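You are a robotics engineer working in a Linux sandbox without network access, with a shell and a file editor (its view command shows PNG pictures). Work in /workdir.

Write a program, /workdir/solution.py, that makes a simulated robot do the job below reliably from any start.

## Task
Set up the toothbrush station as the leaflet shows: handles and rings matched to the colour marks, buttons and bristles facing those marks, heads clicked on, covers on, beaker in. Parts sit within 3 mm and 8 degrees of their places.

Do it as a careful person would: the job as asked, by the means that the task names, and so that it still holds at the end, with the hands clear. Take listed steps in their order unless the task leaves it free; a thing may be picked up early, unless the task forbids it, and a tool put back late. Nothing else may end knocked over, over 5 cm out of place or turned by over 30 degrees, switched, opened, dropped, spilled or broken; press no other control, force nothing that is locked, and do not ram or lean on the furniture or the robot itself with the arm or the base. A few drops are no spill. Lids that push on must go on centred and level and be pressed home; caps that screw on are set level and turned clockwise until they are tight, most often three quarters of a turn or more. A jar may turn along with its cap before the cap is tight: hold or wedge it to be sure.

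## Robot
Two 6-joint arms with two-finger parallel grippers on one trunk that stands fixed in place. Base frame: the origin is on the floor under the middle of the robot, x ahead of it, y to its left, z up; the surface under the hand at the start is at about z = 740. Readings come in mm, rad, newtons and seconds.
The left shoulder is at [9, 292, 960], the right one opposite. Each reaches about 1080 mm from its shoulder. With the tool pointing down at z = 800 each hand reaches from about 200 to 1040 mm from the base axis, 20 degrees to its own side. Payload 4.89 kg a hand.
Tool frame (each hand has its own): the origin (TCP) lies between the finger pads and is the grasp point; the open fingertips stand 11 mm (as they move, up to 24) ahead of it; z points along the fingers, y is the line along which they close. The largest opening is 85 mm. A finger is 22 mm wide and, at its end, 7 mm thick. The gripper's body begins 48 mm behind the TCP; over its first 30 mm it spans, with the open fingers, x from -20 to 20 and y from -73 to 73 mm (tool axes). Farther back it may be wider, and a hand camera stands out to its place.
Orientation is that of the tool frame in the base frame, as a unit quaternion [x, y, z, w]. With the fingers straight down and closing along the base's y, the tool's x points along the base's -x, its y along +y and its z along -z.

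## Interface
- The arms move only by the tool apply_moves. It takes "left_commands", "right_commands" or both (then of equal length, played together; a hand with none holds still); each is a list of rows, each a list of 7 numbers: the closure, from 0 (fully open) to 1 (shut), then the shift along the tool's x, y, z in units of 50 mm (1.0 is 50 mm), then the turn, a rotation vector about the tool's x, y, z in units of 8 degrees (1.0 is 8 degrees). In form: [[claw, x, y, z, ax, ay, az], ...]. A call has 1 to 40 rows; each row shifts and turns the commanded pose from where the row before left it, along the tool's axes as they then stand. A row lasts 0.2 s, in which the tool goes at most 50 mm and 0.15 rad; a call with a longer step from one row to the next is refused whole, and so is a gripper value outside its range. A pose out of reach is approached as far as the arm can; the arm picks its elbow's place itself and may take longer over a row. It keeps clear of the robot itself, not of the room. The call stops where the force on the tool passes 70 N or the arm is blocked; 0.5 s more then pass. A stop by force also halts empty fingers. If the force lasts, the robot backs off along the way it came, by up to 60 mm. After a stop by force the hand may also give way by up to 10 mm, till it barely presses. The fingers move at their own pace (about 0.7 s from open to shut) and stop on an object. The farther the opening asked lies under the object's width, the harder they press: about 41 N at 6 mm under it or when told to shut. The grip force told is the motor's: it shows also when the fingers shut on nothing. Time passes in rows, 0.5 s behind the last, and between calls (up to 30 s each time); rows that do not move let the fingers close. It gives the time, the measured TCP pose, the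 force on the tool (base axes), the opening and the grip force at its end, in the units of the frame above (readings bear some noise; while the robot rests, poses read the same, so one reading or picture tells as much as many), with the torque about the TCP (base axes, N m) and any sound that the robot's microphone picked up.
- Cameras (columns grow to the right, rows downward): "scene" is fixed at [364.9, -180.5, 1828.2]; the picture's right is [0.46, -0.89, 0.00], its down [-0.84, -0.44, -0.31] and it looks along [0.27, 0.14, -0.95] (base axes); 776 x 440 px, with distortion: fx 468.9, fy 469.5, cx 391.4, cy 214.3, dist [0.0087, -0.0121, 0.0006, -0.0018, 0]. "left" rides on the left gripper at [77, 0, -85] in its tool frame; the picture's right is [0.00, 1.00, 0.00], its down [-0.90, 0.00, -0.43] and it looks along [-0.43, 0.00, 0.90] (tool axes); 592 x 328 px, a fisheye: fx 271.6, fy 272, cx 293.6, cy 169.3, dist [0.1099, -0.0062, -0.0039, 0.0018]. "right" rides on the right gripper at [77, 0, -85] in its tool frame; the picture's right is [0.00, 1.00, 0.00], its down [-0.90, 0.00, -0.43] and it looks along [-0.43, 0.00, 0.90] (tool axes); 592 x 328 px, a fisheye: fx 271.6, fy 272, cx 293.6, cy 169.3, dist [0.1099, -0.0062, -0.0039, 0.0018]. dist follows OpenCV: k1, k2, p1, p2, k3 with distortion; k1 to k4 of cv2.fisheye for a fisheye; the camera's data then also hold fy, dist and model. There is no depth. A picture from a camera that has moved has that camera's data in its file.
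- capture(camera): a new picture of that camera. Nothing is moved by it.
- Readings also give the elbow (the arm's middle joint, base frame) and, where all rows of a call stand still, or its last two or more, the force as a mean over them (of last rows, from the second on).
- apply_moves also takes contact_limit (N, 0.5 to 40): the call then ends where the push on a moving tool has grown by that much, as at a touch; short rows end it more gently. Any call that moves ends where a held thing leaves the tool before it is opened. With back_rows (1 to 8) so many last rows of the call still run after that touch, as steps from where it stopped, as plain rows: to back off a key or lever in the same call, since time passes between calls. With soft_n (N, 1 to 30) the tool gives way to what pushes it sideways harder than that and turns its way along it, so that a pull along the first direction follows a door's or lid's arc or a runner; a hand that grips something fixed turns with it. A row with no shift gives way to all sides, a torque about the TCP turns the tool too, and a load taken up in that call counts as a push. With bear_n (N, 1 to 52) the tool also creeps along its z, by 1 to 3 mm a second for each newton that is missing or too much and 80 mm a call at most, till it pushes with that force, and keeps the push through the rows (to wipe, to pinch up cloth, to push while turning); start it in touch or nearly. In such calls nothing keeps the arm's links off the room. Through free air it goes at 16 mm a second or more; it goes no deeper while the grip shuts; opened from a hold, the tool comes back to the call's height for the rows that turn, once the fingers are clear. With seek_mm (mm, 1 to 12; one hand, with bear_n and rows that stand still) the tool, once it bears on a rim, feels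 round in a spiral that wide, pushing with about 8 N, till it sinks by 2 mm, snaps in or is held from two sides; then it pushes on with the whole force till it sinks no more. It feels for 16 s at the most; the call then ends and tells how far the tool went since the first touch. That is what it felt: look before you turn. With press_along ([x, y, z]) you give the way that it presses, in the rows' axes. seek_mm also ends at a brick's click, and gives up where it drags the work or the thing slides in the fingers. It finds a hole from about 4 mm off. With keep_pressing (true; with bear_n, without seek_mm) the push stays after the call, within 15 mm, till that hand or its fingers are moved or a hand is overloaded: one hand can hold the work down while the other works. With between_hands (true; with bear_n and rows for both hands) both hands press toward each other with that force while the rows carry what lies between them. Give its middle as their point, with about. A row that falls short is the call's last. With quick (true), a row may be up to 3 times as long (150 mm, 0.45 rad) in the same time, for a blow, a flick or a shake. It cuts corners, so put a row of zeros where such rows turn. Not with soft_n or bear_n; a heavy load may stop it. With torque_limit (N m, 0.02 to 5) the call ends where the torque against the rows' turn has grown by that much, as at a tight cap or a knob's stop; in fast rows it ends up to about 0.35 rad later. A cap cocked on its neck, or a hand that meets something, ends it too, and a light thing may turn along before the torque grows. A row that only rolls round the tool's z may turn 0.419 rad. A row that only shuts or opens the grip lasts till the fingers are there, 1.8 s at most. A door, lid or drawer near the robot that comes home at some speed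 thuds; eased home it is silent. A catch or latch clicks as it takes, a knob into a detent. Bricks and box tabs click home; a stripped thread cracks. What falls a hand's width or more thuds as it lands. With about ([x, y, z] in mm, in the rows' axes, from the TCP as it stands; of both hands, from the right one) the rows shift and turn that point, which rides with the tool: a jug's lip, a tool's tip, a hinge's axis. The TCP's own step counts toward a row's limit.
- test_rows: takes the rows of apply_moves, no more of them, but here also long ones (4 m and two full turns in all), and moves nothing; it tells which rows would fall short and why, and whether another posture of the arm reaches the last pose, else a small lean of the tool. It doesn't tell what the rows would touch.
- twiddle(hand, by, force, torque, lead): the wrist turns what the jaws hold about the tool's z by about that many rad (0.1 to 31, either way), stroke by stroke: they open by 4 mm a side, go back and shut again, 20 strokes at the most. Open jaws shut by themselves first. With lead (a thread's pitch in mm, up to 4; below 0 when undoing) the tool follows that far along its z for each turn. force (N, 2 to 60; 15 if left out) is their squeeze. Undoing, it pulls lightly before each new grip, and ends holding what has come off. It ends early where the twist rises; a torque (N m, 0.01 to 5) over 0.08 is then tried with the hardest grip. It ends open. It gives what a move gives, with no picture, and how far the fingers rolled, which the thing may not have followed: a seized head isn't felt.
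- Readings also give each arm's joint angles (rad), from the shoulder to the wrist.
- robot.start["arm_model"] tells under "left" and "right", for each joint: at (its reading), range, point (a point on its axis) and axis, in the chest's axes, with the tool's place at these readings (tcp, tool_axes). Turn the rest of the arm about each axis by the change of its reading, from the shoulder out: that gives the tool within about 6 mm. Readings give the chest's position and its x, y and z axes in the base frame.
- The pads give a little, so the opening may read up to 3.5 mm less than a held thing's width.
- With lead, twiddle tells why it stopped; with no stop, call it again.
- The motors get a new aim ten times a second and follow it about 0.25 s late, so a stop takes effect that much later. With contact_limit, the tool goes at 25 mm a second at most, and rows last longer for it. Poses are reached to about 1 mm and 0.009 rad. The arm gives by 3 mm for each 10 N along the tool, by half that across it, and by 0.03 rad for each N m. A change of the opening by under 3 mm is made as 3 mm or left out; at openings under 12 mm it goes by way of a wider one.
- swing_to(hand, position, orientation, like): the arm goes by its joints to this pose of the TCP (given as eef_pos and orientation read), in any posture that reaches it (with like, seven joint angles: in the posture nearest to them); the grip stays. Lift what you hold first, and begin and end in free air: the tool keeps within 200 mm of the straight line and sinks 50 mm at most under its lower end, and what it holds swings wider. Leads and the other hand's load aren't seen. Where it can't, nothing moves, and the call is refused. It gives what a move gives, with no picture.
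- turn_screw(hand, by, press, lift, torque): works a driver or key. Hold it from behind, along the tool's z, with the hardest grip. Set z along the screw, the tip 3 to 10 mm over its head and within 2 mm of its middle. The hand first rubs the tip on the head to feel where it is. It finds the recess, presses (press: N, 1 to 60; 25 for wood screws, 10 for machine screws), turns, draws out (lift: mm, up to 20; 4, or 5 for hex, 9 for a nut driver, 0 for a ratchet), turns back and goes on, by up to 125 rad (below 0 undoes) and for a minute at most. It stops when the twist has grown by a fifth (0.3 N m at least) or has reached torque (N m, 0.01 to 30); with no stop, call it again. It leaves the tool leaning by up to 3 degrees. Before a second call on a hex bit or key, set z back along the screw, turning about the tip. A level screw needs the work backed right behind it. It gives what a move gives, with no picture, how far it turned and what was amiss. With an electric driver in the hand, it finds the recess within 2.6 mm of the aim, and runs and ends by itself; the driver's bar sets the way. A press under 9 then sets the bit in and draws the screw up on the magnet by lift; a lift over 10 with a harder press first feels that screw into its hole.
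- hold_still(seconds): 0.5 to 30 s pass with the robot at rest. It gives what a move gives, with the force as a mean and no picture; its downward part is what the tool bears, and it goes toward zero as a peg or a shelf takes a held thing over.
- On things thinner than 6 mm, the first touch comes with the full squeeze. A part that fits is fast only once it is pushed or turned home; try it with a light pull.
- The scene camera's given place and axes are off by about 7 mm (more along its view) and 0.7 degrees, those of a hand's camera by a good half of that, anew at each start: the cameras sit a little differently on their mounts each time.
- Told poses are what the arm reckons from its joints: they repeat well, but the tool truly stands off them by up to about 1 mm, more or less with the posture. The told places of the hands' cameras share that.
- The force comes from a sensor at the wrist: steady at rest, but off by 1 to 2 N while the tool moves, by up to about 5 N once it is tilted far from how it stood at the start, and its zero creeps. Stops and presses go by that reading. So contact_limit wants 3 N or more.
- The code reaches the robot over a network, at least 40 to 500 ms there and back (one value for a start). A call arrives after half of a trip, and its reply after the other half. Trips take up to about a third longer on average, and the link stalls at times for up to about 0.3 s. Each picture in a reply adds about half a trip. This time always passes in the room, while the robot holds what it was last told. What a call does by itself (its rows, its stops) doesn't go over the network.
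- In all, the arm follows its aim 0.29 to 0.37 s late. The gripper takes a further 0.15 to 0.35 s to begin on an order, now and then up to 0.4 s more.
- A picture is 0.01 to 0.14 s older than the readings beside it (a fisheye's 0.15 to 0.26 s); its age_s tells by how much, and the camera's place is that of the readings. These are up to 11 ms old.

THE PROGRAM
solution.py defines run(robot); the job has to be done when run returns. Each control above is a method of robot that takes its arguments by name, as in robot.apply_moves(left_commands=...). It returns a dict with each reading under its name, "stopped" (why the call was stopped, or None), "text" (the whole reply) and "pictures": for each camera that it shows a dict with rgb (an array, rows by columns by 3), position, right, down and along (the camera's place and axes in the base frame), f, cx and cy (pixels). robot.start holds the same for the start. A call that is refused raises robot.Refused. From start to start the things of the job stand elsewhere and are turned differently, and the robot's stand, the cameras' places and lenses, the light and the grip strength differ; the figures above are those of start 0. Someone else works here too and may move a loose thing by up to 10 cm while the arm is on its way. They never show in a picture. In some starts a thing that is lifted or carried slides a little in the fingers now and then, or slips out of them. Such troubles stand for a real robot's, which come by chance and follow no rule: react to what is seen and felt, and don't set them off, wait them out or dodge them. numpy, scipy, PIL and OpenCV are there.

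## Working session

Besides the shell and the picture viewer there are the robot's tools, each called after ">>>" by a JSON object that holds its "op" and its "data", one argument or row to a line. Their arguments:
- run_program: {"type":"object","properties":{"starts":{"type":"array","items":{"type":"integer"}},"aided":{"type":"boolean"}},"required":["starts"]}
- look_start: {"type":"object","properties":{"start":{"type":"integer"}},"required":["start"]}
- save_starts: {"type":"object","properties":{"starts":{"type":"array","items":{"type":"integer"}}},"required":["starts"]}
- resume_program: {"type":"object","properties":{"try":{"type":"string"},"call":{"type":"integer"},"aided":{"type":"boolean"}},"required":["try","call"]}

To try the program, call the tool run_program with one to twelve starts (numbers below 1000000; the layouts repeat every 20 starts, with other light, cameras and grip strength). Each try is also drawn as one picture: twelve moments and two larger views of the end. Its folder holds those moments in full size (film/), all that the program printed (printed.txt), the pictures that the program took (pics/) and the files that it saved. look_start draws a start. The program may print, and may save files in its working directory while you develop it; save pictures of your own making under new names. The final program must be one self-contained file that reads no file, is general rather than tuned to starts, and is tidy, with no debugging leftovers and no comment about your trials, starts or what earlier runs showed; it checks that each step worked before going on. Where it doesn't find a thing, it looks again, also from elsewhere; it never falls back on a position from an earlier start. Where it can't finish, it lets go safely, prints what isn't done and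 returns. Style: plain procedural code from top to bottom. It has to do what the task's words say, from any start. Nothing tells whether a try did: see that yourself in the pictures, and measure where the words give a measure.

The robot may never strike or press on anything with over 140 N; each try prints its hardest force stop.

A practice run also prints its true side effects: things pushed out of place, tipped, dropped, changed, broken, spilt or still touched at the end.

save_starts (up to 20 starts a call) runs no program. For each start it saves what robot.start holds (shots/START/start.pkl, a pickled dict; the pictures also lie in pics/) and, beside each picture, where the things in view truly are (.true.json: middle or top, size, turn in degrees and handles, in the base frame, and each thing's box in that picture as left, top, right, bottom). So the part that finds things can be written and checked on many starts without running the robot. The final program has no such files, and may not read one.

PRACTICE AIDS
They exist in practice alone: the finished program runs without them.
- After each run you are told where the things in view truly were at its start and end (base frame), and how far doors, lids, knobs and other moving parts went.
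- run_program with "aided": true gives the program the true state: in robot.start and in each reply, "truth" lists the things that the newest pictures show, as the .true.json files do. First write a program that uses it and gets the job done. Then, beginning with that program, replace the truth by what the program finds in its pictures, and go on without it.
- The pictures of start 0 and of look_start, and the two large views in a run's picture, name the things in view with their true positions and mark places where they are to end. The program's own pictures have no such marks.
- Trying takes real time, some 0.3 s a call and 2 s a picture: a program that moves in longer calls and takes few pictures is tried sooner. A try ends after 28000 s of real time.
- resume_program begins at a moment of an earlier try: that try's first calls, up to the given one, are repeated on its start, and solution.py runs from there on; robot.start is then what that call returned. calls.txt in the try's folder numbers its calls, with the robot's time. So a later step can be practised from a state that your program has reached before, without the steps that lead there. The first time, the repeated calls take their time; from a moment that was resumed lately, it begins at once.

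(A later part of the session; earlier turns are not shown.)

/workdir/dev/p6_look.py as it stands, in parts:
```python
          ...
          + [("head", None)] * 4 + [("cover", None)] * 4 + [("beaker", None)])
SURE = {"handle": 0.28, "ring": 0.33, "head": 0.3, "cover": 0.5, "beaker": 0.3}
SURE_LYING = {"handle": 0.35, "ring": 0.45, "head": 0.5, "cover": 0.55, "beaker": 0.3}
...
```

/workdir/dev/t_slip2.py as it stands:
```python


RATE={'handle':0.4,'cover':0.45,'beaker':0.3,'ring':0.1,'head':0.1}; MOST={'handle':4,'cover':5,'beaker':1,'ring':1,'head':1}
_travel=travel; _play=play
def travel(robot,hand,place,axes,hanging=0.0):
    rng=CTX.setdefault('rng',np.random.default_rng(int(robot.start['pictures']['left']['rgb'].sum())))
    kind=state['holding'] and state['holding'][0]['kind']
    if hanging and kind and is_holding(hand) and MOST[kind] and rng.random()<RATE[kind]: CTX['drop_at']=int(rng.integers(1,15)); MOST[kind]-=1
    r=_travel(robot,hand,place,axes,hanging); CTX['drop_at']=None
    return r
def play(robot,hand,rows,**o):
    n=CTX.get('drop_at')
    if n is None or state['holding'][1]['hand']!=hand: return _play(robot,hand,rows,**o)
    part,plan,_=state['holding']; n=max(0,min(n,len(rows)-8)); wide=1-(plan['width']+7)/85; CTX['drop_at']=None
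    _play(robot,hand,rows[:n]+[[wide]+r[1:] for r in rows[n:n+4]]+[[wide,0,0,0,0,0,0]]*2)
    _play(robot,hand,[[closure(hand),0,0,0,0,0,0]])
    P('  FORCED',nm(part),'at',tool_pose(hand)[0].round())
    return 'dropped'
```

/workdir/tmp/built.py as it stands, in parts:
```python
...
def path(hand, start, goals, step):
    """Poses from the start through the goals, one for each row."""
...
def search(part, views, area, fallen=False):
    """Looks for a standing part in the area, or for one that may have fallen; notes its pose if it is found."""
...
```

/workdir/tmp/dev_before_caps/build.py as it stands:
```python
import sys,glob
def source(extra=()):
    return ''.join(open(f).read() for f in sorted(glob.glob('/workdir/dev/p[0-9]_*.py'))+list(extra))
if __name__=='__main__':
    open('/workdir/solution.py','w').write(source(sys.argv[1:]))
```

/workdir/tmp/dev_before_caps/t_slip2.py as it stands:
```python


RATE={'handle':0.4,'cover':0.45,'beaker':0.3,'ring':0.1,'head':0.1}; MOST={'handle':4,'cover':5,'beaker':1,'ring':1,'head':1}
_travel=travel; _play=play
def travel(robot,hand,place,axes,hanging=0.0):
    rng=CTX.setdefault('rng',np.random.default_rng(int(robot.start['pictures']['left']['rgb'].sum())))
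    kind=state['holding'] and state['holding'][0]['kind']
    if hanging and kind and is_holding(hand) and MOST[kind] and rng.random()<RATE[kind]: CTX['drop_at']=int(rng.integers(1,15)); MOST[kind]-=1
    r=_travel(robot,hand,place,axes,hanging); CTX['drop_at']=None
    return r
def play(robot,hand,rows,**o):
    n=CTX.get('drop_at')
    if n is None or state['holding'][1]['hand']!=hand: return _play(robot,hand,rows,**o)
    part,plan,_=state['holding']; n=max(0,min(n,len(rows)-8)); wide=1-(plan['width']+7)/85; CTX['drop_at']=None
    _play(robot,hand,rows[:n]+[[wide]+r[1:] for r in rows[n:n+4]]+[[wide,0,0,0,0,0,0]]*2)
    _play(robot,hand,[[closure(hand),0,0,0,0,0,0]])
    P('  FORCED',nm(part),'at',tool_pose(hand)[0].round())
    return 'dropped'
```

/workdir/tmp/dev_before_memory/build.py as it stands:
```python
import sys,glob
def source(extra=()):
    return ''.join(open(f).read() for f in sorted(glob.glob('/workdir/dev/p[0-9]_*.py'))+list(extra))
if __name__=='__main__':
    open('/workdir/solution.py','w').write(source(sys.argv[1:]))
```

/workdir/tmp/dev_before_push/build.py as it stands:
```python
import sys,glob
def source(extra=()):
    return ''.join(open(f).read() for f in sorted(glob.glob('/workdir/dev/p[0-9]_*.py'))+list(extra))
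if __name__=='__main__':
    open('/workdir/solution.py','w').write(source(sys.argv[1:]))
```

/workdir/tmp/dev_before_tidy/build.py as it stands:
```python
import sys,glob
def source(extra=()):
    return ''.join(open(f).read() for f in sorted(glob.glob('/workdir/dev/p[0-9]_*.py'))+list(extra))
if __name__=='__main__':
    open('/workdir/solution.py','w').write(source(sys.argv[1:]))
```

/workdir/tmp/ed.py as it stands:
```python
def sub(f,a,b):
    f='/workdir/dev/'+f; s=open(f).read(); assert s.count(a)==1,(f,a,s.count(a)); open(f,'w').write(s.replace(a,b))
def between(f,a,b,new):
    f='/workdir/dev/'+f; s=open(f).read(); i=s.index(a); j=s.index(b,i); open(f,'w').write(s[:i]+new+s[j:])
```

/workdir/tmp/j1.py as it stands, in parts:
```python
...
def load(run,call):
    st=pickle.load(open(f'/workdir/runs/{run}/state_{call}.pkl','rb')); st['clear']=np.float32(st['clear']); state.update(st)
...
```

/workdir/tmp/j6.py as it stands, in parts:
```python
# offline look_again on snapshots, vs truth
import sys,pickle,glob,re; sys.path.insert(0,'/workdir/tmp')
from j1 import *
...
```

```bash
cd /workdir && python3 - <<'E'
import sys; sys.path.insert(0,'/workdir/tmp')
from ed import *
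sub('p6_look.py','"cover": 0.5, "beaker": 0.3}','"cover": 0.58, "beaker": 0.3}')
E
sed -n '119,150p' runs/036_start107/out.txt | cut -c1-200; grep -n "thud\|!!" runs/036_start107/out.txt | cut -c1-160
```

```text
== install handle purple slot 2 call 599 t 1244.80 [640.9 317.2 756.4] left LYING
  check #238 3 err[ 0.1 -0.3  1.3] truetilt90 ag 0.60 button -0.3
  pick #240 None w 38.00 0.00 None [0, -45, 65] clear 26.82
   -> False home False
== look_again #252 call 639 missing []
== install handle purple slot 2 call 639 t 1313.80 [577.7 332.5 754.6] left LYING
  check #255 3 err[ 0.7 -0.2  0.2] truetilt90 ag 0.58 button -1.8
  push #255 left from [566.  501.6 767.3] by [  2.8 -39.9   0. ] tilt 0 merit 5.79 ok
   -> False home False
== install handle purple slot 2 call 652 t 1362.70 [580.6 292.1 752.7] left LYING
  check #258 3 err[-0.2 -0.4  0.4] truetilt90 ag 0.57 button 0.9
  pick #262 [44.6  0.3 60.3] w 30.80 41.00 err[-0.1  1.6  1.5] truetilt90 [0, -44, 65] clear 15.62
  put_down #263 [596.1 416.  739.5] False tooltilt 47
   -> False home False
== install handle purple slot 2 call 673 t 1409.80 [596.1 416.  739.5] left 
  check #266 3 err[ 0.3 -0.5  0.5] yaw+1 ag 0.59 button 1.5
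  pick #270 [ -0.3  -0.5 120. ] w 26.80 39.60 err[-0.5  0.4 -0.5] yaw+1 [180, 180, 0] clear 30.62
    goal [0. 0. 0.] base err[-0.4  0.1  0. ] yaw-0
  lowered #274 True -0.09 pecks 1
  placed #279 [ 0.2  0.1 -0. ] twist -0.0 err[0.4 0.4 0.5] yaw+1
   -> True home True
== install ring purple slot 2 call 710 t 1483.60 [649.1 204.8 740. ] left 
  check #282 3 err[0.2 0.  0.5] ag 0.58 
  pick #286 [-0.9 -0.  26.6] w 20.80 19.00 err[0.7 0.4 0.5] [0, 180, 0] clear 30.24
    goal [ 0.3 -0.1  0. ] base err[-0.5  0.   0. ] yaw-0
  lowered #290 True 0.30 pecks 1
  placed #295 [ 0.7 -0.2  0.7] twist -0.0 err[ 0.8 -0.6  1.2]
   -> True home True
== install ring pink slot 3 call 746 t 1548.50 [874.4 301.8 740. ] left 
  check #298 3 err[-0.5  0.5  0.5] ag 0.64 
  pick #302 [-0.4  0.1 26.8] w 22.40 19.30 err[0.3 0.1 0.5] [0, 180, 0] clear 30.24
    goal [-0.3 -0.4  0. ] base err[-0.3 -0.   0. ] yaw-0
13:      !! call 101 t 218.90 bring_over [ 682.1  236.4 1065.3] F [0.1 0.6 0.6] w 34.00  thud, thud
42:      !! call 240 t 484.10 put_down [ 623.4  401.1 1033. ] F [-1.2  0.6  0.7] w 34.00  thud
59:      !! call 321 t 665.20 put_down [ 627.9  389.7 1065.1] F [-0.9  0.3  0.7] w 38.00  thud
72:      !! call 389 t 795.20 bring_over [ 668.9  310.9 1064.9] F [0.1 0.4 0.9] w 34.00  thud
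203:      !! call 1017 t 2094.50 bring_over [ 679.8  102.5 1064.6] F [0.8 0.6 0.9] w 20.00  thud, thud
238:      !! call 1187 t 2465.70 bring_over [ 823.5  -50.7 1064.6] F [ 0.1 -0.1  1.4] w 33.20  thud
```

```bash
cd /workdir && diff -r dev tmp/dev_before_caps | grep -c '^[<>]'; python3 dev/build.py && python3 tmp/lint.py; (python3 tmp/j6.py 108:185,232 102:800 > tmp/o1.txt 2>&1 &  python3 tmp/j6.py 104:1417 105:655,881 109:1118 > tmp/o2.txt 2>&1; wait); cat tmp/o1.txt tmp/o2.txt; cat tmp/h3.py | head -30
```

```text
63
unused top ['run']
move unused [] undefined ['rest', 'step'] shadows []
1694 lines; >120: 0 >130: 0
108 185 10s handle purple [642.  32. 766.] L e1 grip p0 c23
108 232 9s handle purple [643.  31. 767.] L e1 grip p0 c25
102 800 20s cover [524. -56. 753.] L e2 grip p-52 c-9; cover [746. -33. 752.] L e3 grip p-43 c24; cover MISSING
104 1417 11s cover [ 582. -135.  787.] L e2 grip p20 c6
105 655 18s cover [432.  43. 756.] L e3 push -4; cover [ 504. -451.  751.] L e3 grip p-43 c24
105 881 14s cover [ 640. -342.  753.] L e0 grip p-45 c23; cover MISSING
109 1118 21s cover [ 521. -231.  754.] L e6 grip p-44 c20; cover [709. -48. 751.] L e2 grip p0 c36; cover [429. -55. 789.] L e28 grip p-52 c3
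from runpics import *
d='033_start87'; P=pics_of(d); start_gains(d)
class Fake:
    n=0
def fake_look_from(robot,hand,place,axes):
    v=pv(P[Fake.n]); Fake.n+=1; state['reading']=dict(state['reading'],**{hand+'_eef_pos':v['tool'][0],hand+'_orientation':Rotation.from_matrix(v['tool'][1]).as_quat()}); return v
import off
off.look_from=fake_look_from
off.survey(None)
for t in state['things']:
    if t['kind']=='handle':
        if t['colour']=='green': t['pose']=None; g=t
        else: s=state['marks'].index(t['colour']); t.update(pose=place_for('handle',s),slot=s,done=True)
Fake.n=77; off.look_again(None,0); print(g['pose'][0],heading_of(g['pose']))
views=[pv(P[i]) for i in (89,90,91)]; carve(views,area_around(g['pose'][0],180)); follow(g,views)
t=time.time(); print(plan_lift(g,g['pose'],SIDE),time.time()-t)
t=time.time(); print(plan_rescue(g,SIDE),time.time()-t)
H=heights_over(grid_over(area_around(middle_of(g['solid'],g['pose']),200),1.0),[g])
save([np.clip(H*5,0,255)[::-1,::-1]],1,scale=1.5)
pickle.dump(state,open('state87.pkl','wb'))
```

```bash
cd /workdir/tmp && cp state87.pkl state87_old.pkl && python3 h3.py | cut -c1-400; cd .. && python3 dev/build.py dev/dbg1.py dev/t_slip2.py
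```

```text
[827.35 423.04 770.58] 84.45784134918108
{'hand': 'left', 'yaw': 0, 'pitch': -20, 'along': 85, 'width': 30.0, 'merit': np.float64(-47.41659668470182), 'clearance': np.float64(-14.00502929839449)} 0.367114782333374
{'merit': np.float64(1.7178979344720275), 'hand': 'left', 'yaw': 0, 'push': [(array([834.97, 400.53, 768.18]), array([[-1.  ,  0.07,  0.  ],
       [ 0.07,  1.  ,  0.  ],
       [ 0.  ,  0.  , -1.  ]])), (array([842.84, 512.25, 768.18]), array([[-1.  ,  0.07,  0.  ],
       [ 0.07,  1.  ,  0.  ],
       [ 0.  ,  0.  , -1.  ]]))], 'by': array([ 7.02, 99.75,  0.  ])} 3.7094058990478516
```

>>> {"op": "run_program", "data": {
  "starts": [100,103,104,106,110,111,112,113],
  "aided": true
}}

```text
start 100: the program ran to its end; ended at 2677 s after 1300 calls; force stops 0; side effects: none; picture: runs/037_start100/film.png
truly, at the start (base frame, mm): charging base middle [552.0, -123.0, 757.0], turned -37.0 degrees; green brush handle middle [609.0, 42.0, 814.0], turned 41.0 degrees; green ring middle [526.0, 142.0, 744.0], turned -73.0 degrees; clear brush cover middle [760.0, -373.0, 782.0], turned -142.0 degrees; orange brush handle middle [695.0, 406.0, 814.0], turned -121.0 degrees; orange ring middle [606.0, 449.0, 744.0], turned 129.0 degrees; clear brush cover middle [730.0, -421.0, 782.0], turned -94.0 degrees; purple brush handle middle [538.0, 92.0, 814.0], turned -80.0 degrees; purple ring middle [666.0, 52.0, 744.0], turned -85.0 degrees; clear brush cover middle [750.0, -154.0, 782.0], turned -66.0 degrees; pink brush handle middle [842.0, -68.0, 814.0], turned -14.0 degrees; pink ring middle [767.0, 167.0, 744.0], turned 62.0 degrees; clear brush cover middle [823.0, -431.0, 782.0], turned 92.0 degrees; teal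 rinse beaker middle [751.0, -258.0, 781.0], turned 98.0 degrees; brush head middle [642.0, -307.0, 783.0], turned -69.0 degrees; brush head middle [638.0, -361.0, 783.0], turned -134.0 degrees
truly, at the end (base frame, mm): charging base middle [552.0, -123.0, 757.0], turned -37.0 degrees; green brush handle middle [460.0, -53.0, 828.0], turned -36.0 degrees; green ring middle [459.0, -54.0, 876.0], turned -101.0 degrees; clear brush cover middle [459.0, -54.0, 914.0], turned 151.0 degrees; orange brush handle middle [504.0, -86.0, 828.0], turned -35.0 degrees; orange ring middle [504.0, -87.0, 876.0], turned 20.0 degrees; clear brush cover middle [504.0, -87.0, 914.0], turned -131.0 degrees; purple brush handle middle [548.0, -120.0, 828.0], turned -37.0 degrees; purple ring middle [548.0, -121.0, 876.0], turned -127.0 degrees; clear brush cover middle [654.0, -152.0, 816.0], turned -75.0 degrees; pink brush handle middle [591.0, -153.0, 828.0], turned -40.0 degrees; pink ring middle [591.0, -152.0, 876.0], turned -25.0 degrees; clear brush cover middle [548.0, -121.0, 914.0], turned -126.0 degrees; teal rinse beaker middle [748.0, -260.0, 781.0], turned 97.0 degrees; brush head middle [459.0, -54.0, 916.0], turned -36.0 degrees; brush head middle [591.0, -153.0, 916.0], turned -38.0 degrees
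Not done: 1 cover(s) not in place.
Not done: 1 beaker(s) not in place.

start 103: the program ran to its end; ended at 2689 s after 1370 calls; force stops 0; side effects: none; picture: runs/037_start103/film.png
truly, at the start (base frame, mm): charging base middle [560.0, 65.0, 757.0], turned -74.0 degrees; green brush handle middle [641.0, 312.0, 814.0], turned -118.0 degrees; green ring middle [739.0, 17.0, 744.0], turned 32.0 degrees; clear brush cover middle [513.0, -234.0, 782.0], turned -99.0 degrees; orange brush handle middle [830.0, 226.0, 814.0], turned 113.0 degrees; orange ring middle [949.0, 319.0, 744.0], turned 108.0 degrees; clear brush cover middle [762.0, -179.0, 782.0], turned -59.0 degrees; purple brush handle middle [541.0, 261.0, 814.0], turned 4.0 degrees; purple ring middle [704.0, 205.0, 744.0], turned -9.0 degrees; clear brush cover middle [800.0, -348.0, 782.0], turned 79.0 degrees; pink brush handle middle [804.0, 522.0, 814.0], turned 105.0 degrees; pink ring middle [815.0, 405.0, 744.0], turned 0.0 degrees; clear brush cover middle [812.0, -197.0, 782.0], turned -7.0 degrees; teal rinse beaker middle [773.0, -73.0, 781.0], turned -60.0 degrees; brush head middle [664.0, -139.0, 783.0], turned -62.0 degrees; brush head middle [666.0, -193.0, 783.0], turned -127.0 degrees
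truly, at the end (base frame, mm): charging base middle [560.0, 65.0, 757.0], turned -74.0 degrees; green brush handle middle [528.0, 176.0, 828.0], turned -72.0 degrees; green ring middle [528.0, 175.0, 876.0], turned 95.0 degrees; clear brush cover middle [544.0, 122.0, 914.0], turned -177.0 degrees; orange brush handle middle [544.0, 122.0, 828.0], turned -72.0 degrees; orange ring middle [544.0, 122.0, 876.0], turned -4.0 degrees; clear brush cover middle [528.0, 175.0, 914.0], turned -122.0 degrees; purple brush handle middle [559.0, 70.0, 828.0], turned -73.0 degrees; purple ring middle [560.0, 69.0, 876.0], turned -96.0 degrees; clear brush cover middle [574.0, 17.0, 914.0], turned -91.0 degrees; pink brush handle middle [575.0, 17.0, 828.0], turned -73.0 degrees; pink ring middle [574.0, 17.0, 876.0], turned -86.0 degrees; clear brush cover middle [560.0, 69.0, 914.0], turned 61.0 degrees; teal rinse beaker middle [592.0, -41.0, 803.0], turned 47.0 degrees; brush head middle [527.0, 175.0, 916.0], turned -72.0 degrees; brush head middle [543.0, 122.0, 916.0], turned -74.0 degrees

start 104: the program ran to its end; ended at 2737 s after 1145 calls; force stops 0; side effects: none; picture: runs/037_start104/film.png
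truly, at the start (base frame, mm): charging base middle [543.0, 5.0, 757.0], turned -87.0 degrees; green brush handle middle [522.0, 493.0, 814.0], turned -136.0 degrees; green ring middle [601.0, 507.0, 744.0], turned 17.0 degrees; clear brush cover middle [770.0, -293.0, 782.0], turned 1.0 degrees; orange brush handle middle [686.0, 127.0, 814.0], turned -137.0 degrees; orange ring middle [464.0, 458.0, 744.0], turned -90.0 degrees; clear brush cover middle [695.0, -51.0, 782.0], turned -127.0 degrees; purple brush handle middle [700.0, 43.0, 814.0], turned -139.0 degrees; purple ring middle [705.0, 195.0, 744.0], turned -8.0 degrees; clear brush cover middle [750.0, -155.0, 782.0], turned -77.0 degrees; pink brush handle middle [527.0, 347.0, 814.0], turned 118.0 degrees; pink ring middle [631.0, 65.0, 744.0], turned 151.0 degrees; clear brush cover middle [410.0, -447.0, 782.0], turned -8.0 degrees; teal rinse beaker middle [767.0, -50.0, 781.0], turned 77.0 degrees; brush head middle [610.0, -247.0, 783.0], turned -84.0 degrees; brush head middle [592.0, -299.0, 783.0], turned -149.0 degrees
truly, at the end (base frame, mm): charging base middle [543.0, 5.0, 757.0], turned -87.0 degrees; green brush handle middle [536.0, 120.0, 828.0], turned -88.0 degrees; green ring middle [536.0, 119.0, 876.0], turned -65.0 degrees; clear brush cover middle [544.0, -46.0, 914.0], turned -52.0 degrees; orange brush handle middle [539.0, 64.0, 828.0], turned -88.0 degrees; orange ring middle [539.0, 64.0, 876.0], turned -178.0 degrees; clear brush cover middle [536.0, 119.0, 914.0], turned 145.0 degrees; purple brush handle middle [542.0, 9.0, 828.0], turned -86.0 degrees; purple ring middle [542.0, 9.0, 876.0], turned -94.0 degrees; clear brush cover middle [542.0, 9.0, 914.0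], turned -123.0 degrees; pink brush handle middle [545.0, -45.0, 828.0], turned -87.0 degrees; pink ring middle [544.0, -46.0, 876.0], turned -146.0 degrees; clear brush cover middle [539.0, 64.0, 914.0], turned 25.0 degrees; teal rinse beaker middle [548.0, -106.0, 803.0], turned 170.0 degrees; brush head middle [536.0, 120.0, 916.0], turned -87.0 degrees; brush head middle [544.0, -45.0, 916.0], turned -89.0 degrees

start 106: the program ran to its end; ended at 2762 s after 1417 calls; force stops 0; side effects: none; picture: runs/037_start106/film.png
truly, at the start (base frame, mm): charging base middle [606.0, -14.0, 757.0], turned -141.0 degrees; green brush handle middle [797.0, 37.0, 814.0], turned -119.0 degrees; green ring middle [889.0, 241.0, 744.0], turned 121.0 degrees; clear brush cover middle [865.0, 7.0, 782.0], turned 157.0 degrees; orange brush handle middle [834.0, 304.0, 814.0], turned -131.0 degrees; orange ring middle [920.0, 288.0, 744.0], turned -52.0 degrees; clear brush cover middle [795.0, -46.0, 782.0], turned 127.0 degrees; purple brush handle middle [704.0, 358.0, 814.0], turned -150.0 degrees; purple ring middle [602.0, 156.0, 744.0], turned 74.0 degrees; clear brush cover middle [617.0, -208.0, 782.0], turned 139.0 degrees; pink brush handle middle [802.0, 109.0, 814.0], turned 3.0 degrees; pink ring middle [895.0, 93.0, 744.0], turned 139.0 degrees; clear brush cover middle [946.0, -298.0, 782.0], turned 85.0 degrees; teal rinse beaker middle [912.0, -220.0, 781.0], turned -9.0 degrees; brush head middle [687.0, -244.0, 783.0], turned -62.0 degrees; brush head middle [690.0, -298.0, 783.0], turned -127.0 degrees
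truly, at the end (base frame, mm): charging base middle [606.0, -14.0, 757.0], turned -141.0 degrees; green brush handle middle [696.0, 58.0, 828.0], turned -141.0 degrees; green ring middle [696.0, 58.0, 876.0], turned -21.0 degrees; clear brush cover middle [653.0, 23.0, 914.0], turned -73.0 degrees; orange brush handle middle [652.0, 23.0, 828.0], turned -144.0 degrees; orange ring middle [653.0, 23.0, 876.0], turned 96.0 degrees; clear brush cover middle [696.0, 58.0, 914.0], turned 166.0 degrees; purple brush handle middle [610.0, -11.0, 828.0], turned -141.0 degrees; purple ring middle [610.0, -12.0, 876.0], turned -173.0 degrees; clear brush cover middle [567.0, -45.0, 914.0], turned -46.0 degrees; pink brush handle middle [567.0, -45.0, 828.0], turned -140.0 degrees; pink ring middle [567.0, -45.0, 876.0], turned -16.0 degrees; clear brush cover middle [610.0, -12.0, 914.0], turned -156.0 degrees; teal rinse beaker middle [519.0, -83.0, 803.0], turned 11.0 degrees; brush head middle [652.0, 24.0, 916.0], turned -142.0 degrees; brush head middle [610.0, -11.0, 916.0], turned -142.0 degrees

start 110: the program ran to its end; ended at 3247 s after 1502 calls; force stops 0; side effects: tb green was dropped, not set down; tb orange was dropped, not set down; picture: runs/037_start110/film.png
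truly, at the start (base frame, mm): charging base middle [513.0, -67.0, 757.0], turned 165.0 degrees; green brush handle middle [739.0, 468.0, 814.0], turned -98.0 degrees; green ring middle [519.0, 466.0, 744.0], turned 118.0 degrees; clear brush cover middle [715.0, -206.0, 782.0], turned -2.0 degrees; orange brush handle middle [847.0, 362.0, 814.0], turned -137.0 degrees; orange ring middle [720.0, -70.0, 744.0], turned 12.0 degrees; clear brush cover middle [765.0, -139.0, 782.0], turned 31.0 degrees; purple brush handle middle [710.0, -12.0, 814.0], turned -153.0 degrees; purple ring middle [581.0, 230.0, 744.0], turned 36.0 degrees; clear brush cover middle [749.0, -385.0, 782.0], turned -137.0 degrees; pink brush handle middle [775.0, 302.0, 814.0], turned -128.0 degrees; pink ring middle [430.0, 377.0, 744.0], turned 124.0 degrees; clear brush cover middle [559.0, -226.0, 782.0], turned 134.0 degrees; teal rinse beaker middle [604.0, 90.0, 781.0], turned 167.0 degrees; brush head middle [637.0, -226.0, 783.0], turned -64.0 degrees; brush head middle [638.0, -280.0, 783.0], turned -129.0 degrees
truly, at the end (base frame, mm): charging base middle [513.0, -67.0, 757.0], turned 165.0 degrees; green brush handle middle [625.0, -97.0, 828.0], turned 165.0 degrees; green ring middle [625.0, -97.0, 876.0], turned 96.0 degrees; clear brush cover middle [519.0, -68.0, 914.0], turned 15.0 degrees; orange brush handle middle [571.0, -83.0, 828.0], turned 165.0 degrees; orange ring middle [571.0, -83.0, 876.0], turned 43.0 degrees; clear brush cover middle [625.0, -97.0, 914.0], turned 16.0 degrees; purple brush handle middle [519.0, -68.0, 828.0], turned 165.0 degrees; purple ring middle [519.0, -68.0, 876.0], turned 22.0 degrees; clear brush cover middle [571.0, -83.0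, 914.0], turned -152.0 degrees; pink brush handle middle [465.0, -54.0, 828.0], turned 163.0 degrees; pink ring middle [465.0, -55.0, 876.0], turned 107.0 degrees; clear brush cover middle [465.0, -55.0, 914.0], turned 97.0 degrees; teal rinse beaker middle [406.0, -39.0, 803.0], turned 110.0 degrees; brush head middle [572.0, -82.0, 916.0], turned 166.0 degrees; brush head middle [466.0, -53.0, 916.0], turned 165.0 degrees

start 111: the program ran to its end; ended at 2632 s after 1277 calls; force stops 0; side effects: none; picture: runs/037_start111/film.png
truly, at the start (base frame, mm): charging base middle [747.0, 171.0, 757.0], turned 8.0 degrees; green brush handle middle [654.0, 531.0, 814.0], turned 90.0 degrees; green ring middle [543.0, 473.0, 744.0], turned 161.0 degrees; clear brush cover middle [775.0, 65.0, 782.0], turned 94.0 degrees; orange brush handle middle [814.0, 469.0, 814.0], turned -168.0 degrees; orange ring middle [543.0, 250.0, 744.0], turned 109.0 degrees; clear brush cover middle [885.0, -125.0, 782.0], turned -162.0 degrees; purple brush handle middle [732.0, 7.0, 814.0], turned 31.0 degrees; purple ring middle [916.0, 324.0, 744.0], turned -173.0 degrees; clear brush cover middle [766.0, -155.0, 782.0], turned 56.0 degrees; pink brush handle middle [519.0, 414.0, 814.0], turned -125.0 degrees; pink ring middle [647.0, 13.0, 744.0], turned -175.0 degrees; clear brush cover middle [685.0, -137.0, 782.0], turned 91.0 degrees; teal rinse beaker middle [572.0, 9.0, 781.0], turned -36.0 degrees; brush head middle [645.0, -192.0, 783.0], turned -69.0 degrees; brush head middle [642.0, -246.0, 783.0], turned -134.0 degrees
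truly, at the end (base frame, mm): charging base middle [747.0, 171.0, 757.0], turned 8.0 degrees; green brush handle middle [633.0, 155.0, 828.0], turned 9.0 degrees; green ring middle [634.0, 155.0, 876.0], turned 167.0 degrees; clear brush cover middle [634.0, 155.0, 914.0], turned 103.0 degrees; orange brush handle middle [688.0, 162.0, 828.0], turned 7.0 degrees; orange ring middle [688.0, 162.0, 876.0], turned 2.0 degrees; clear brush cover middle [797.0, 178.0, 914.0], turned -108.0 degrees; purple brush handle middle [743.0, 170.0, 828.0], turned 3.0 degrees; purple ring middle [743.0, 171.0, 876.0], turned -156.0 degrees; clear brush cover middle [743.0, 171.0, 914.0], turned 106.0 degrees; pink brush handle middle [797.0, 178.0, 828.0], turned 6.0 degrees; pink ring middle [797.0, 178.0, 876.0], turned -11.0 degrees; clear brush cover middle [688.0, 162.0, 914.0], turned 99.0 degrees; teal rinse beaker middle [857.0, 187.0, 803.0], turned 140.0 degrees; brush head middle [688.0, 161.0, 916.0], turned 5.0 degrees; brush head middle [743.0, 170.0, 916.0], turned 5.0 degrees

start 112: the program ran to its end; ended at 2964 s after 1452 calls; force stops 0; side effects: none; picture: runs/037_start112/film.png
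truly, at the start (base frame, mm): charging base middle [573.0, -36.0, 757.0], turned -91.0 degrees; green brush handle middle [762.0, 19.0, 814.0], turned 171.0 degrees; green ring middle [501.0, 180.0, 744.0], turned 2.0 degrees; clear brush cover middle [366.0, -87.0, 782.0], turned 152.0 degrees; orange brush handle middle [549.0, 266.0, 814.0], turned -168.0 degrees; orange ring middle [594.0, 462.0, 744.0], turned 2.0 degrees; clear brush cover middle [540.0, -230.0, 782.0], turned 155.0 degrees; purple brush handle middle [442.0, 404.0, 814.0], turned 41.0 degrees; purple ring middle [746.0, 122.0, 744.0], turned -170.0 degrees; clear brush cover middle [483.0, -105.0, 782.0], turned 65.0 degrees; pink brush handle middle [436.0, 156.0, 814.0], turned 178.0 degrees; pink ring middle [667.0, 56.0, 744.0], turned -49.0 degrees; clear brush cover middle [698.0, -148.0, 782.0], turned -167.0 degrees; teal rinse beaker middle [762.0, -296.0, 781.0], turned 30.0 degrees; brush head middle [528.0, -299.0, 783.0], turned -50.0 degrees; brush head middle [542.0, -351.0, 783.0], turned -115.0 degrees
truly, at the end (base frame, mm): charging base middle [573.0, -36.0, 757.0], turned -91.0 degrees; green brush handle middle [574.0, 79.0, 828.0], turned -92.0 degrees; green ring middle [575.0, 79.0, 876.0], turned -80.0 degrees; clear brush cover middle [575.0, 78.0, 914.0], turned 61.0 degrees; orange brush handle middle [573.0, 24.0, 828.0], turned -90.0 degrees; orange ring middle [574.0, 25.0, 876.0], turned -61.0 degrees; clear brush cover middle [574.0, 25.0, 914.0], turned 64.0 degrees; purple brush handle middle [573.0, -31.0, 828.0], turned -92.0 degrees; purple ring middle [573.0, -31.0, 876.0], turned 87.0 degrees; clear brush cover middle [571.0, -86.0, 914.0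], turned -156.0 degrees; pink brush handle middle [572.0, -86.0, 828.0], turned -89.0 degrees; pink ring middle [571.0, -86.0, 876.0], turned 59.0 degrees; clear brush cover middle [573.0, -31.0, 914.0], turned -168.0 degrees; teal rinse beaker middle [571.0, -147.0, 803.0], turned 114.0 degrees; brush head middle [571.0, -86.0, 916.0], turned -91.0 degrees; brush head middle [572.0, -31.0, 916.0], turned -90.0 degrees

start 113: the program ran to its end; ended at 3745 s after 1600 calls; force stops 0; side effects: tb pink was dropped, not set down; tb green was dropped, not set down; picture: runs/037_start113/film.png
truly, at the start (base frame, mm): charging base middle [688.0, -39.0, 757.0], turned -90.0 degrees; green brush handle middle [713.0, 339.0, 814.0], turned 18.0 degrees; green ring middle [553.0, 56.0, 744.0], turned -27.0 degrees; clear brush cover middle [781.0, -73.0, 782.0], turned -160.0 degrees; orange brush handle middle [498.0, 176.0, 814.0], turned -161.0 degrees; orange ring middle [844.0, 94.0, 744.0], turned 37.0 degrees; clear brush cover middle [908.0, -331.0, 782.0], turned 152.0 degrees; purple brush handle middle [781.0, 18.0, 814.0], turned 63.0 degrees; purple ring middle [837.0, 8.0, 744.0], turned 8.0 degrees; clear brush cover middle [923.0, -382.0, 782.0], turned -116.0 degrees; pink brush handle middle [484.0, -36.0, 814.0], turned -58.0 degrees; pink ring middle [770.0, -155.0, 744.0], turned -104.0 degrees; clear brush cover middle [694.0, -239.0, 782.0], turned 164.0 degrees; teal rinse beaker middle [828.0, -261.0, 781.0], turned -3.0 degrees; brush head middle [551.0, -121.0, 783.0], turned -65.0 degrees; brush head middle [551.0, -175.0, 783.0], turned -130.0 degrees
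truly, at the end (base frame, mm): charging base middle [688.0, -39.0, 757.0], turned -90.0 degrees; green brush handle middle [688.0, 76.0, 828.0], turned -89.0 degrees; green ring middle [687.0, 76.0, 876.0], turned -119.0 degrees; clear brush cover middle [688.0, -89.0, 914.0], turned 60.0 degrees; orange brush handle middle [688.0, 21.0, 828.0], turned -90.0 degrees; orange ring middle [688.0, 21.0, 876.0], turned -52.0 degrees; clear brush cover middle [688.0, -33.0, 914.0], turned 45.0 degrees; purple brush handle middle [688.0, -34.0, 828.0], turned -90.0 degrees; purple ring middle [688.0, -33.0, 876.0], turned -80.0 degrees; clear brush cover middle [688.0, 21.0, 914.0], turned 154.0 degrees; pink brush handle middle [688.0, -89.0, 828.0], turned -89.0 degrees; pink ring middle [688.0, -89.0, 876.0], turned -33.0 degrees; clear brush cover middle [687.0, 76.0, 914.0], turned 74.0 degrees; teal rinse beaker middle [688.0, -150.0, 803.0], turned 87.0 degrees; brush head middle [687.0, 21.0, 916.0], turned -89.0 degrees; brush head middle [687.0, -89.0, 916.0], turned -91.0 degrees
```

```bash
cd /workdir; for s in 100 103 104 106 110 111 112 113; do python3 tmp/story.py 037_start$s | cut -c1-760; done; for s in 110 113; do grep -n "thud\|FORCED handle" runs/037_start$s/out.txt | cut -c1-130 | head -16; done
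```

```text
037_start100 hao:F hap:stood hap:F L hap:_,F hao:_,F L hao:_,stood hap:_,laid hap:_,stood rip:F L co:F co:F L915['cover'] co:_,stood co:F L984['cover'] co:_,F L1030['cover'] co:_,stood L1117['cover'] L1143['cover'] L1169['cover'] L1195['cover'] L1221['cover'] L1247['cover'] L1273['cover'] L1299['cover'] END calls 1300 Not done: 1 cover(s) not in place. Not done: 1 beaker(s) not in place. 
037_start103 hao:SLIP hap:F L hao:_,F hap:_,laid hap:_,SLIP L hao:_,laid hao:_,F hap:_,laid hap:_,stood L hao:_,stood rip:F L co:F co:F L co:_,F co:_,laid co:_,stood L co:_,F L co:_,laid co:_,stood co:F L co:_,laid co:_,stood END calls 1370 
037_start104 hap:F hap:F L188['head'] L548['head'] L co:F co:F L co:_,laid co:_,F co:_,push809 co:_,miss823 co:_,miss837 co:_,push853 co:_,F L co:_,laid co:_,F co:_,stood L co:_,stood END calls 1145 
037_start106 hap:F L hap:_,SLIP L hap:_,F L hap:_,stood hap:SLIP L rio:F rip:_,laid rip:_,laid rip:_,stood L co:F co:F co:F L co:_,F co:_,F co:_,laid co:_,stood L co:_,laid co:_,SLIP co:_,SLIP L co:_,laid co:_,stood co:_,laid co:_,stood END calls 1417 
037_start110 hap:SLIP hao:F hag:F L hao:F hag:_,laid hag:_,stood hag:SLIP hap:_,laid hap:_,stood L hao:_,F L hao:_,laid hao:_,stood he:stood he:no784 he:trued he:trued,ok co:F co:F L co:_,stood co:F co:_,F L co:_,laid co:_,stood co:F co:_,laid co:_,stood L co:_,stood be:F L END calls 1502 
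037_start111 hag:F hao:F L hao:_,laid hao:_,F hag:_,push228 hag:_,laid hag:_,miss267 hag:_,F L hao:_,SLIP hag:_,SLIP L hao:_,laid hao:_,stood hag:_,SLIP L hag:_,stood he:no720 he:trued,ok he:F L he:_,stood be:F L END calls 1277 
037_start112 hag:F hao:F hap:F L hao:F hap:_,laid hag:_,laid hag:_,stood hap:_,stood L hao:_,laid hao:_,stood hao:SLIP L he:F L he:_,stood co:F co:F L co:_,F co:_,F L co:_,laid co:_,F co:_,stood L co:_,laid co:_,stood co:no1279 END calls 1452 
037_start113 hag:F hap:F L hap:F hag:miss211 hag:F L hap:_,laid hap:_,stood hag:_,laid hag:_,stood rip:F L rip:_,laid rip:_,laid rip:_,laid rip:_,laid rip:_,stood co:F co:F L co:_,miss1051 co:_,miss1064 co:_,miss1077 co:_,miss1090 co:_,miss1103 co:_,miss1118 co:_,push1133 co:_,miss1148 co:_,miss1163 co:_,F L co:_,miss1227 co:_,F co:_,miss1263 co:_,miss1278 co:_,F L co:_,push1342 co:_,laid co:_,stood co:_,miss1443 co:_,laid co:_,push1481 co:_,stood END calls 1600 
20:      !! call 134 t 282.10 bring_over [ 699.2  124.7 1064.6] F [-0.2  0.8 -0.5] w 34.00  thud
21:  FORCED handle orange at [ 699.  125. 1065.]
28:      !! call 155 t 322.40 bring_over [ 711.7  333.8 1064.4] F [-0.4  0.5  0.2] w 34.00  thud
29:  FORCED handle green at [ 712.  334. 1064.]
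37:      !! call 202 t 437.30 bring_over [ 716.7  149.3 1064.8] F [-0.1  0.9 -0.3] w 34.00  thud
38:  FORCED handle orange at [ 717.  149. 1065.]
88:  FORCED handle orange at [ 778.  172. 1032.]
208:      !! call 1024 t 2227.50 bring_over [ 713.7 -205.2 1033.4] F [0.3 0.5 0. ] w 33.60  thud
216:      !! call 1045 t 2267.90 bring_over [ 542.4 -163.2 1065.5] F [0.2 0.1 0. ] w 32.90  thud
230:      !! call 1113 t 2418.30 bring_over [ 525.8  296.3 1064.9] F [ 0.   0.4 -0.1] w 33.60  thud
238:      !! call 1133 t 2463.40 put_down [ 775.8 -126.7  998.9] F [ 0.4  0.5 -1.3] w 33.20  thud
256:      !! call 1222 t 2670.20 bring_over [ 501.7   66.7 1065.7] F [-0.8  0.5 -0.8] w 32.90  thud
298:      !! call 1433 t 3112.00 bring_over [ 433.6  -20.8 1063.9] F [-0.3  0.1 -1. ] w 64.40  thud
6:      !! call 66 t 155.10 bring_over [ 702.   233.5 1065.5] F [ 0.2 -0.3  0.1] w 34.00  thud
7:  FORCED handle green at [ 702.  234. 1066.]
21:      !! call 124 t 270.10 bring_over [ 658.7  -81.6 1065.7] F [ 0.4 -0.1  0.7] w 34.00  thud
22:  FORCED handle pink at [ 658.  -81. 1066.]
37:      !! call 208 t 447.40 bring_over [ 656.5  -81.2 1064.7] F [-0.4 -0.8  0.2] w 34.00  thud
38:  FORCED handle pink at [ 656.  -81. 1065.]
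49:      !! call 255 t 551.10 bring_over [ 692.8  121.7 1066.3] F [ 1.3  0.7 -0.9] w 34.00  thud
50:  FORCED handle green at [ 693.  122. 1066.]
107:      !! call 536 t 1147.50 bring_over [ 736.6 -127.7 1065.1] F [ 1.3 -0.6  0.4] w 28.80  thud
190:      !! call 913 t 1938.50 bring_over [ 741.    -7.1 1065.5] F [ 1.  -0.8  1.2] w 33.60  thud
258:      !! call 1196 t 2707.60 put_down [ 888.1   33.3 1064.7] F [-1.9  0.8 -0.8] w 32.90  thud
270:      !! call 1260 t 2880.30 put_down [ 936.3 -330.1 1064. ] F [-0.2  0.9  1.4] w 32.90  thud
285:      !! call 1311 t 3040.60 put_down [ 914.1   -0.9 1065.5] F [-2.1  0.6 -1.1] w 32.90  thud
```

```bash
cd /workdir && python3 - <<'E'
import re,glob
flag={('037_start110','green'),('037_start110','orange'),('037_start113','pink'),('037_start113','green'),('036_start107','purple')}
for d in sorted(glob.glob('runs/03[67]_start*')):
    r=d[5:]; T=open(d+'/out.txt').read().split('== install')[1:]
    for c in ('green','orange','purple','pink'):
        out=[]
        for t in T:
            if not t.startswith(' handle '+c): continue
            s='L' if 'LYING' in t.split('\n')[0] else 'S'
            m=re.search(r'FORCED.*\[(.*)\]',t)
            if m: s+='F%s'%m.group(1).split()[2][:-1]+('t' if 'thud' in t else '')
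            elif 'thud' in t: s+='slip'
            elif re.search(r'pick #\d+ None',t): s='m'
            elif 'push #' in t: s='p'
            m=re.search(r'lowered #\d+ True (\S+)',t)
            if m: s+='@'+m.group(1)
            out.append(s)
        s=' '.join(out); s=re.sub(r'([mp] ){3,}','.. ',s+' ')
        if 'F' in s or 'slip' in s: print('FLAG' if (r,c) in flag else '    ',r[-3:],c,s[:150])
E
```

```text
     100 orange SF1066t 
     100 pink SF1036 m L .. 
     102 green SF1065t L L S@-0.20 
     102 orange SF1065t L S@0.10 
     103 purple SF1065t SF1066t L L SF1065t .. 
     104 purple SF1065t S@-0.09 
     104 pink SF1065t L LF1065t p L SF1066t L L S@0.00 
     105 orange SF1036 S@0.20 
     106 pink SF1064t L LF1064t L L S@0.01 
FLAG 107 purple SF1065t L LF1033t p L LF1065t L SF1065t .. L S@-0.09 
     108 purple SF1065t LF968t L LF1064t LF1065t p L S@-0.10 
     109 orange SF1066t S@-0.19 
     109 purple SF1064t L L S S@-0.10 
     109 pink SF1066t LF1064 L L S@-0.30 
     100 orange SF1064t LF1065t L S@-0.10 
     100 pink SF1036 LF1064t L L S@0.10 
     103 orange Sslip LF1065t L LF883 L S@0.01 
     103 purple SF1065t L Lslip L L S@-0.10 
     104 purple SF1065t S@0.20 
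     104 pink SF1064t S@-0.20 
     106 pink SF1066t L LF1065t L S S@0.11 
FLAG 110 green SF1064t L L S S@0.50 
FLAG 110 orange SF1065t SF1065t LF1032 L L S@-0.19 
     111 green SF1064t p L m LF966t Lslip Lslip L S@0.00 
     111 orange SF1065t L LF911 Lslip L L S@0.20 
     112 green SF1065t L L S@-0.10 
     112 orange SF1064t SF1065t L L Sslip S@0.40 
     112 pink SF1064t L L S@0.37 
FLAG 113 green SF1066t m SF1066t L L S@0.10 
FLAG 113 pink SF1066t SF1065t L L S@0.11 
```

```bash
cd /workdir && cat > tmp/k1.py <<'E'
import re,glob,pickle,numpy as np
flag={('037_start110','green'),('037_start110','orange'),('037_start113','pink'),('037_start113','green'),('036_start107','purple')}
for d in sorted(glob.glob('runs/03[67]_start*')):
    r=d[5:]; T=open(d+'/out.txt').read().split('== install')[1:]; C=pickle.load(open(d+'/log.pkl','rb'))['calls']
    starts=[int(re.search(r'call (\d+)',t).group(1)) for t in T]+[10**6]
    for c in ('green','orange','purple','pink'):
        out=[]
        for t,a,b in zip(T,starts,starts[1:]):
            if not t.startswith(' handle '+c): continue
            m=re.search(r'put_down #\d+ \[(.*)\] (\w+) tooltilt (\d+)',t)
            if not m: continue
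            cs=[x for x in C if a<x[0]<=b and x[1]=='put_down']; k=[i for i,x in enumerate(cs) if 'contact_limit' in x[3]][-1]; x=cs[k]; h=x[2]; R=x[4]
            y=cs[k+1][4]; z=cs[k+2][4]
            out.append(f"{'lay' if m.group(2)=='True' else 'stand'}{a} z{R[h+'_eef_pos'][2]:.0f} F{R[h+'_ft_force'][2]:.1f}{'' if R['stopped'] else ' NOSTOP'} w{R[h+'_gripper_width']:.0f}{' '+str(y['heard'] or z['heard']) if y['heard'] or z['heard'] else ''}")
        if out: print('FLAG' if (r,c) in flag else '    ',r[-3:],c,'; '.join(out))
E
python3 tmp/k1.py
```

```text
     100 pink lay205 z770 F-0.4 w32
     102 green lay245 z768 F0.4 w31; stand265 z815 F-0.3 w31
     102 orange stand188 z815 F-0.6 w31
     103 purple lay272 z768 F1.7 w27; stand293 z815 F0.7 w27
     104 pink lay225 z766 F-0.4 w31; stand308 z816 F0.4 w31; lay378 z766 F0.1 w31; stand399 z816 F-0.6 w31
     106 pink lay295 z769 F-0.5 w32; stand315 z814 F0.0 w32
FLAG 107 purple lay203 z766 F-0.3 w31; lay283 z768 F1.7 w31; stand351 z815 F1.3 w27; stand652 z816 F2.9 w31
     108 purple lay258 z769 F2.5 w27; stand385 z818 F1.1 w31
     109 purple lay264 z765 F2.0 w30; stand285 z816 F0.2 w31; stand306 z859 F0.2 w27
     109 pink lay467 z769 F0.6 w31; stand488 z816 F0.2 w31
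     100 orange stand278 z815 F-1.9 w27
     100 purple stand105 z815 F-0.5 w31
     100 pink lay337 z770 F-0.6 w32; stand357 z814 F-0.7 w32
     103 orange lay277 z769 F-1.4 w31; stand427 z814 F-0.6 w27
     103 purple lay207 z766 F0.9 w31; lay319 z766 F0.4 w31; stand341 z815 F0.2 w31
     106 pink stand294 z814 F-1.9 w31
FLAG 110 green lay205 z771 F-1.6 w27; stand226 z816 F-1.1 w27
FLAG 110 orange lay460 z770 F1.0 w31; stand482 z815 F0.3 w31
     110 pink lay267 z770 F-0.4 w31; stand291 z816 F-0.8 w31
     111 green lay243 z768 F-0.2 w31; stand518 z815 F-0.1 w31
     111 orange lay188 z771 F0.2 w32; lay391 z770 F0.8 w27; stand412 z815 F-1.1 w27
     112 green lay216 z769 F1.5 w31; stand237 z815 F-0.2 w31
     112 orange lay381 z768 F0.1 w31; stand403 z815 F-0.4 w31
     112 pink lay194 z767 F-0.1 w31; stand295 z814 F-0.8 w31
FLAG 113 green lay365 z770 F1.8 w27; stand388 z814 F0.0 w27
FLAG 113 pink lay285 z769 F-0.2 w31; stand305 z815 F1.8 w31
```

```bash
cd /workdir && awk '/install handle green/{p=1} /install handle (orange|purple|pink)|install ring/{p=0} p' runs/037_start110/out.txt | cut -c1-170; echo; awk '/install handle pink/{p=1} /install handle (orange|purple|green)|install ring/{p=0} p' runs/037_start113/out.txt | grep -v "check\|->" | cut -c1-150
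```

```text
== install handle green slot 0 call 137 t 287.30 [739.2 467.6 740. ] left 
  check #57 3 err[ 0.5 -0.6  0.5] yaw-3 ag 0.64 button 1.2
  pick #61 [ -1.   -0.2 119.9] w 26.80 40.20 err[-0.2  0.6 -0.5] yaw-0 [180, 180, 0] clear 33.12
      !! call 155 t 322.40 bring_over [ 711.7  333.8 1064.4] F [-0.4  0.5  0.2] w 34.00  thud
  FORCED handle green at [ 712.  334. 1064.]
    goal None base err[-0.2 -0.2  0. ] yaw+0
  put_down #61 None None tooltilt 0
   -> False home False
== look_again #73 call 185 missing []
== install handle green slot 0 call 205 t 442.00 [734.5 462.3 758.5] left LYING
  check #83 3 err[ 0.1 -0.2  1.6] truetilt90 ag 0.66 button -1.5
  pick #87 [63.7  0.  -8.9] w 27.20 31.80 err[-0.   0.1  2.1] truetilt90 [0, 20, 65] clear 33.98
  put_down #88 [432.3 316.8 755.6] True tooltilt 20
   -> False home False
== install handle green slot 0 call 226 t 495.70 [432.3 316.8 755.6] left LYING
  check #91 3 err[-0.6 -0.6  1.6] truetilt90 ag 0.59 button -1.2
  pick #95 [43.1 -0.1 61.9] w 26.80 31.20 err[0.4 0.3 1.6] truetilt90 [0, -45, 65] clear 25.61
  put_down #96 [452.  256.  739.5] False tooltilt 45
   -> False home False
== install handle green slot 0 call 247 t 549.40 [452.  256.  739.5] right 
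  check #99 3 err[-0.8 -0.9  0.5] yaw+5 ag 0.59 button 0.9
  pick #103 [  0.3   0.  119.6] w 26.80 40.10 err[-0.1 -0.2 -0.5] yaw+2 [180, 180, 0] clear 33.12
      !! call 265 t 592.10 bring_over [451.7 255.7 889.5] F [0.2 0.7 0.3] w 18.10 stopped in row 4 (right hand): the held thing left the tool; the commanded pose is now t
    goal None base err[-0.4 -0.5  0. ] yaw+0
  put_down #103 None None tooltilt 0
   -> False home False
== install handle green slot 0 call 378 t 843.70 [448.5 259.1 740. ] left 
  check #150 3 err[-0.  -0.6  0.5] yaw-1 ag 0.69 button 0.9
  pick #154 [ -0.6  -0.1 119.3] w 26.80 39.90 err[-0.5 -1.1 -0.5] yaw-1 [0, 0, 0] clear 49.00
    goal [0. 0. 0.] base err[-0.1 -0.3  0. ] yaw+0
  lowered #158 True 0.50 pecks 1
  placed #163 [-0.6  0.3  1. ] twist 0.6 err[-0.5 -0.3  1.5] yaw+1
   -> True home True

== install handle pink slot 3 call 106 t 230.30 [484.3 -36.1 740. ] right 
  pick #51 [ -0.6   0.1 118.7] w 26.90 44.20 err[ 0.6 -1.1 -0.5] yaw-0 [0, 0, 0] clear 32.99
      !! call 124 t 270.10 bring_over [ 658.7  -81.6 1065.7] F [ 0.4 -0.1  0.7] w 34.00  thud
  FORCED handle pink at [ 658.  -81. 1066.]
    goal None base err[ 0.4 -0.1  0. ] yaw+0
  put_down #51 None None tooltilt 0
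== install handle pink slot 3 call 191 t 396.30 [559.7 -56.1 740. ] left 
  pick #86 [ -0.4  -0.  118.8] w 26.90 44.20 err[-0.1  0.5 -0.5] yaw+2 [0, 0, 0] clear 31.19
      !! call 208 t 447.40 bring_over [ 656.5  -81.2 1064.7] F [-0.4 -0.8  0.2] w 34.00  thud
  FORCED handle pink at [ 656.  -81. 1065.]
    goal None base err[ 0.4 -0.3  0. ] yaw+0
  put_down #86 None None tooltilt 0
== install handle pink slot 3 call 285 t 599.60 [512.5 -34.7 753.5] left LYING
  pick #123 [-65.5  -0.2  12.9] w 30.80 45.40 err[ 0.2 -0.6  2.7] truetilt90 [180, 0, 65] clear 37.34
    held #124 [-65.5  -0.2  12.9] moved [ 0. -0.  0.] [ 0.  0. -0.] ag 0.50 err[-0.6  0.1 -2.7] truetilt91 tilt 90 w 30.80
  put_down #124 [440.2  62.2 753.7] True tooltilt 1
== install handle pink slot 3 call 305 t 661.20 [440.2  62.2 753.7] right LYING
  pick #131 [43.8 -0.1 61.2] w 30.80 46.80 err[-0.5 -0.9  1.5] truetilt90 [0, -45, 65] clear 23.32
  put_down #132 [439.9 -12.  739.5] False tooltilt 45
== install handle pink slot 3 call 328 t 719.00 [439.9 -12.  739.5] right 
  pick #139 [ -0.5   0.3 118.8] w 26.90 44.30 err[ 0.1 -0.7 -0.5] yaw-0 [180, 180, 0] clear 31.20
    goal [0. 0. 0.] base err[ 0.5 -0.5  0. ] yaw+0
  lowered #143 True 0.11 pecks 1
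  placed #148 [-0.6 -0.6  0.1] twist -0.3 err[0.1 0.1 0.6] yaw-0
```

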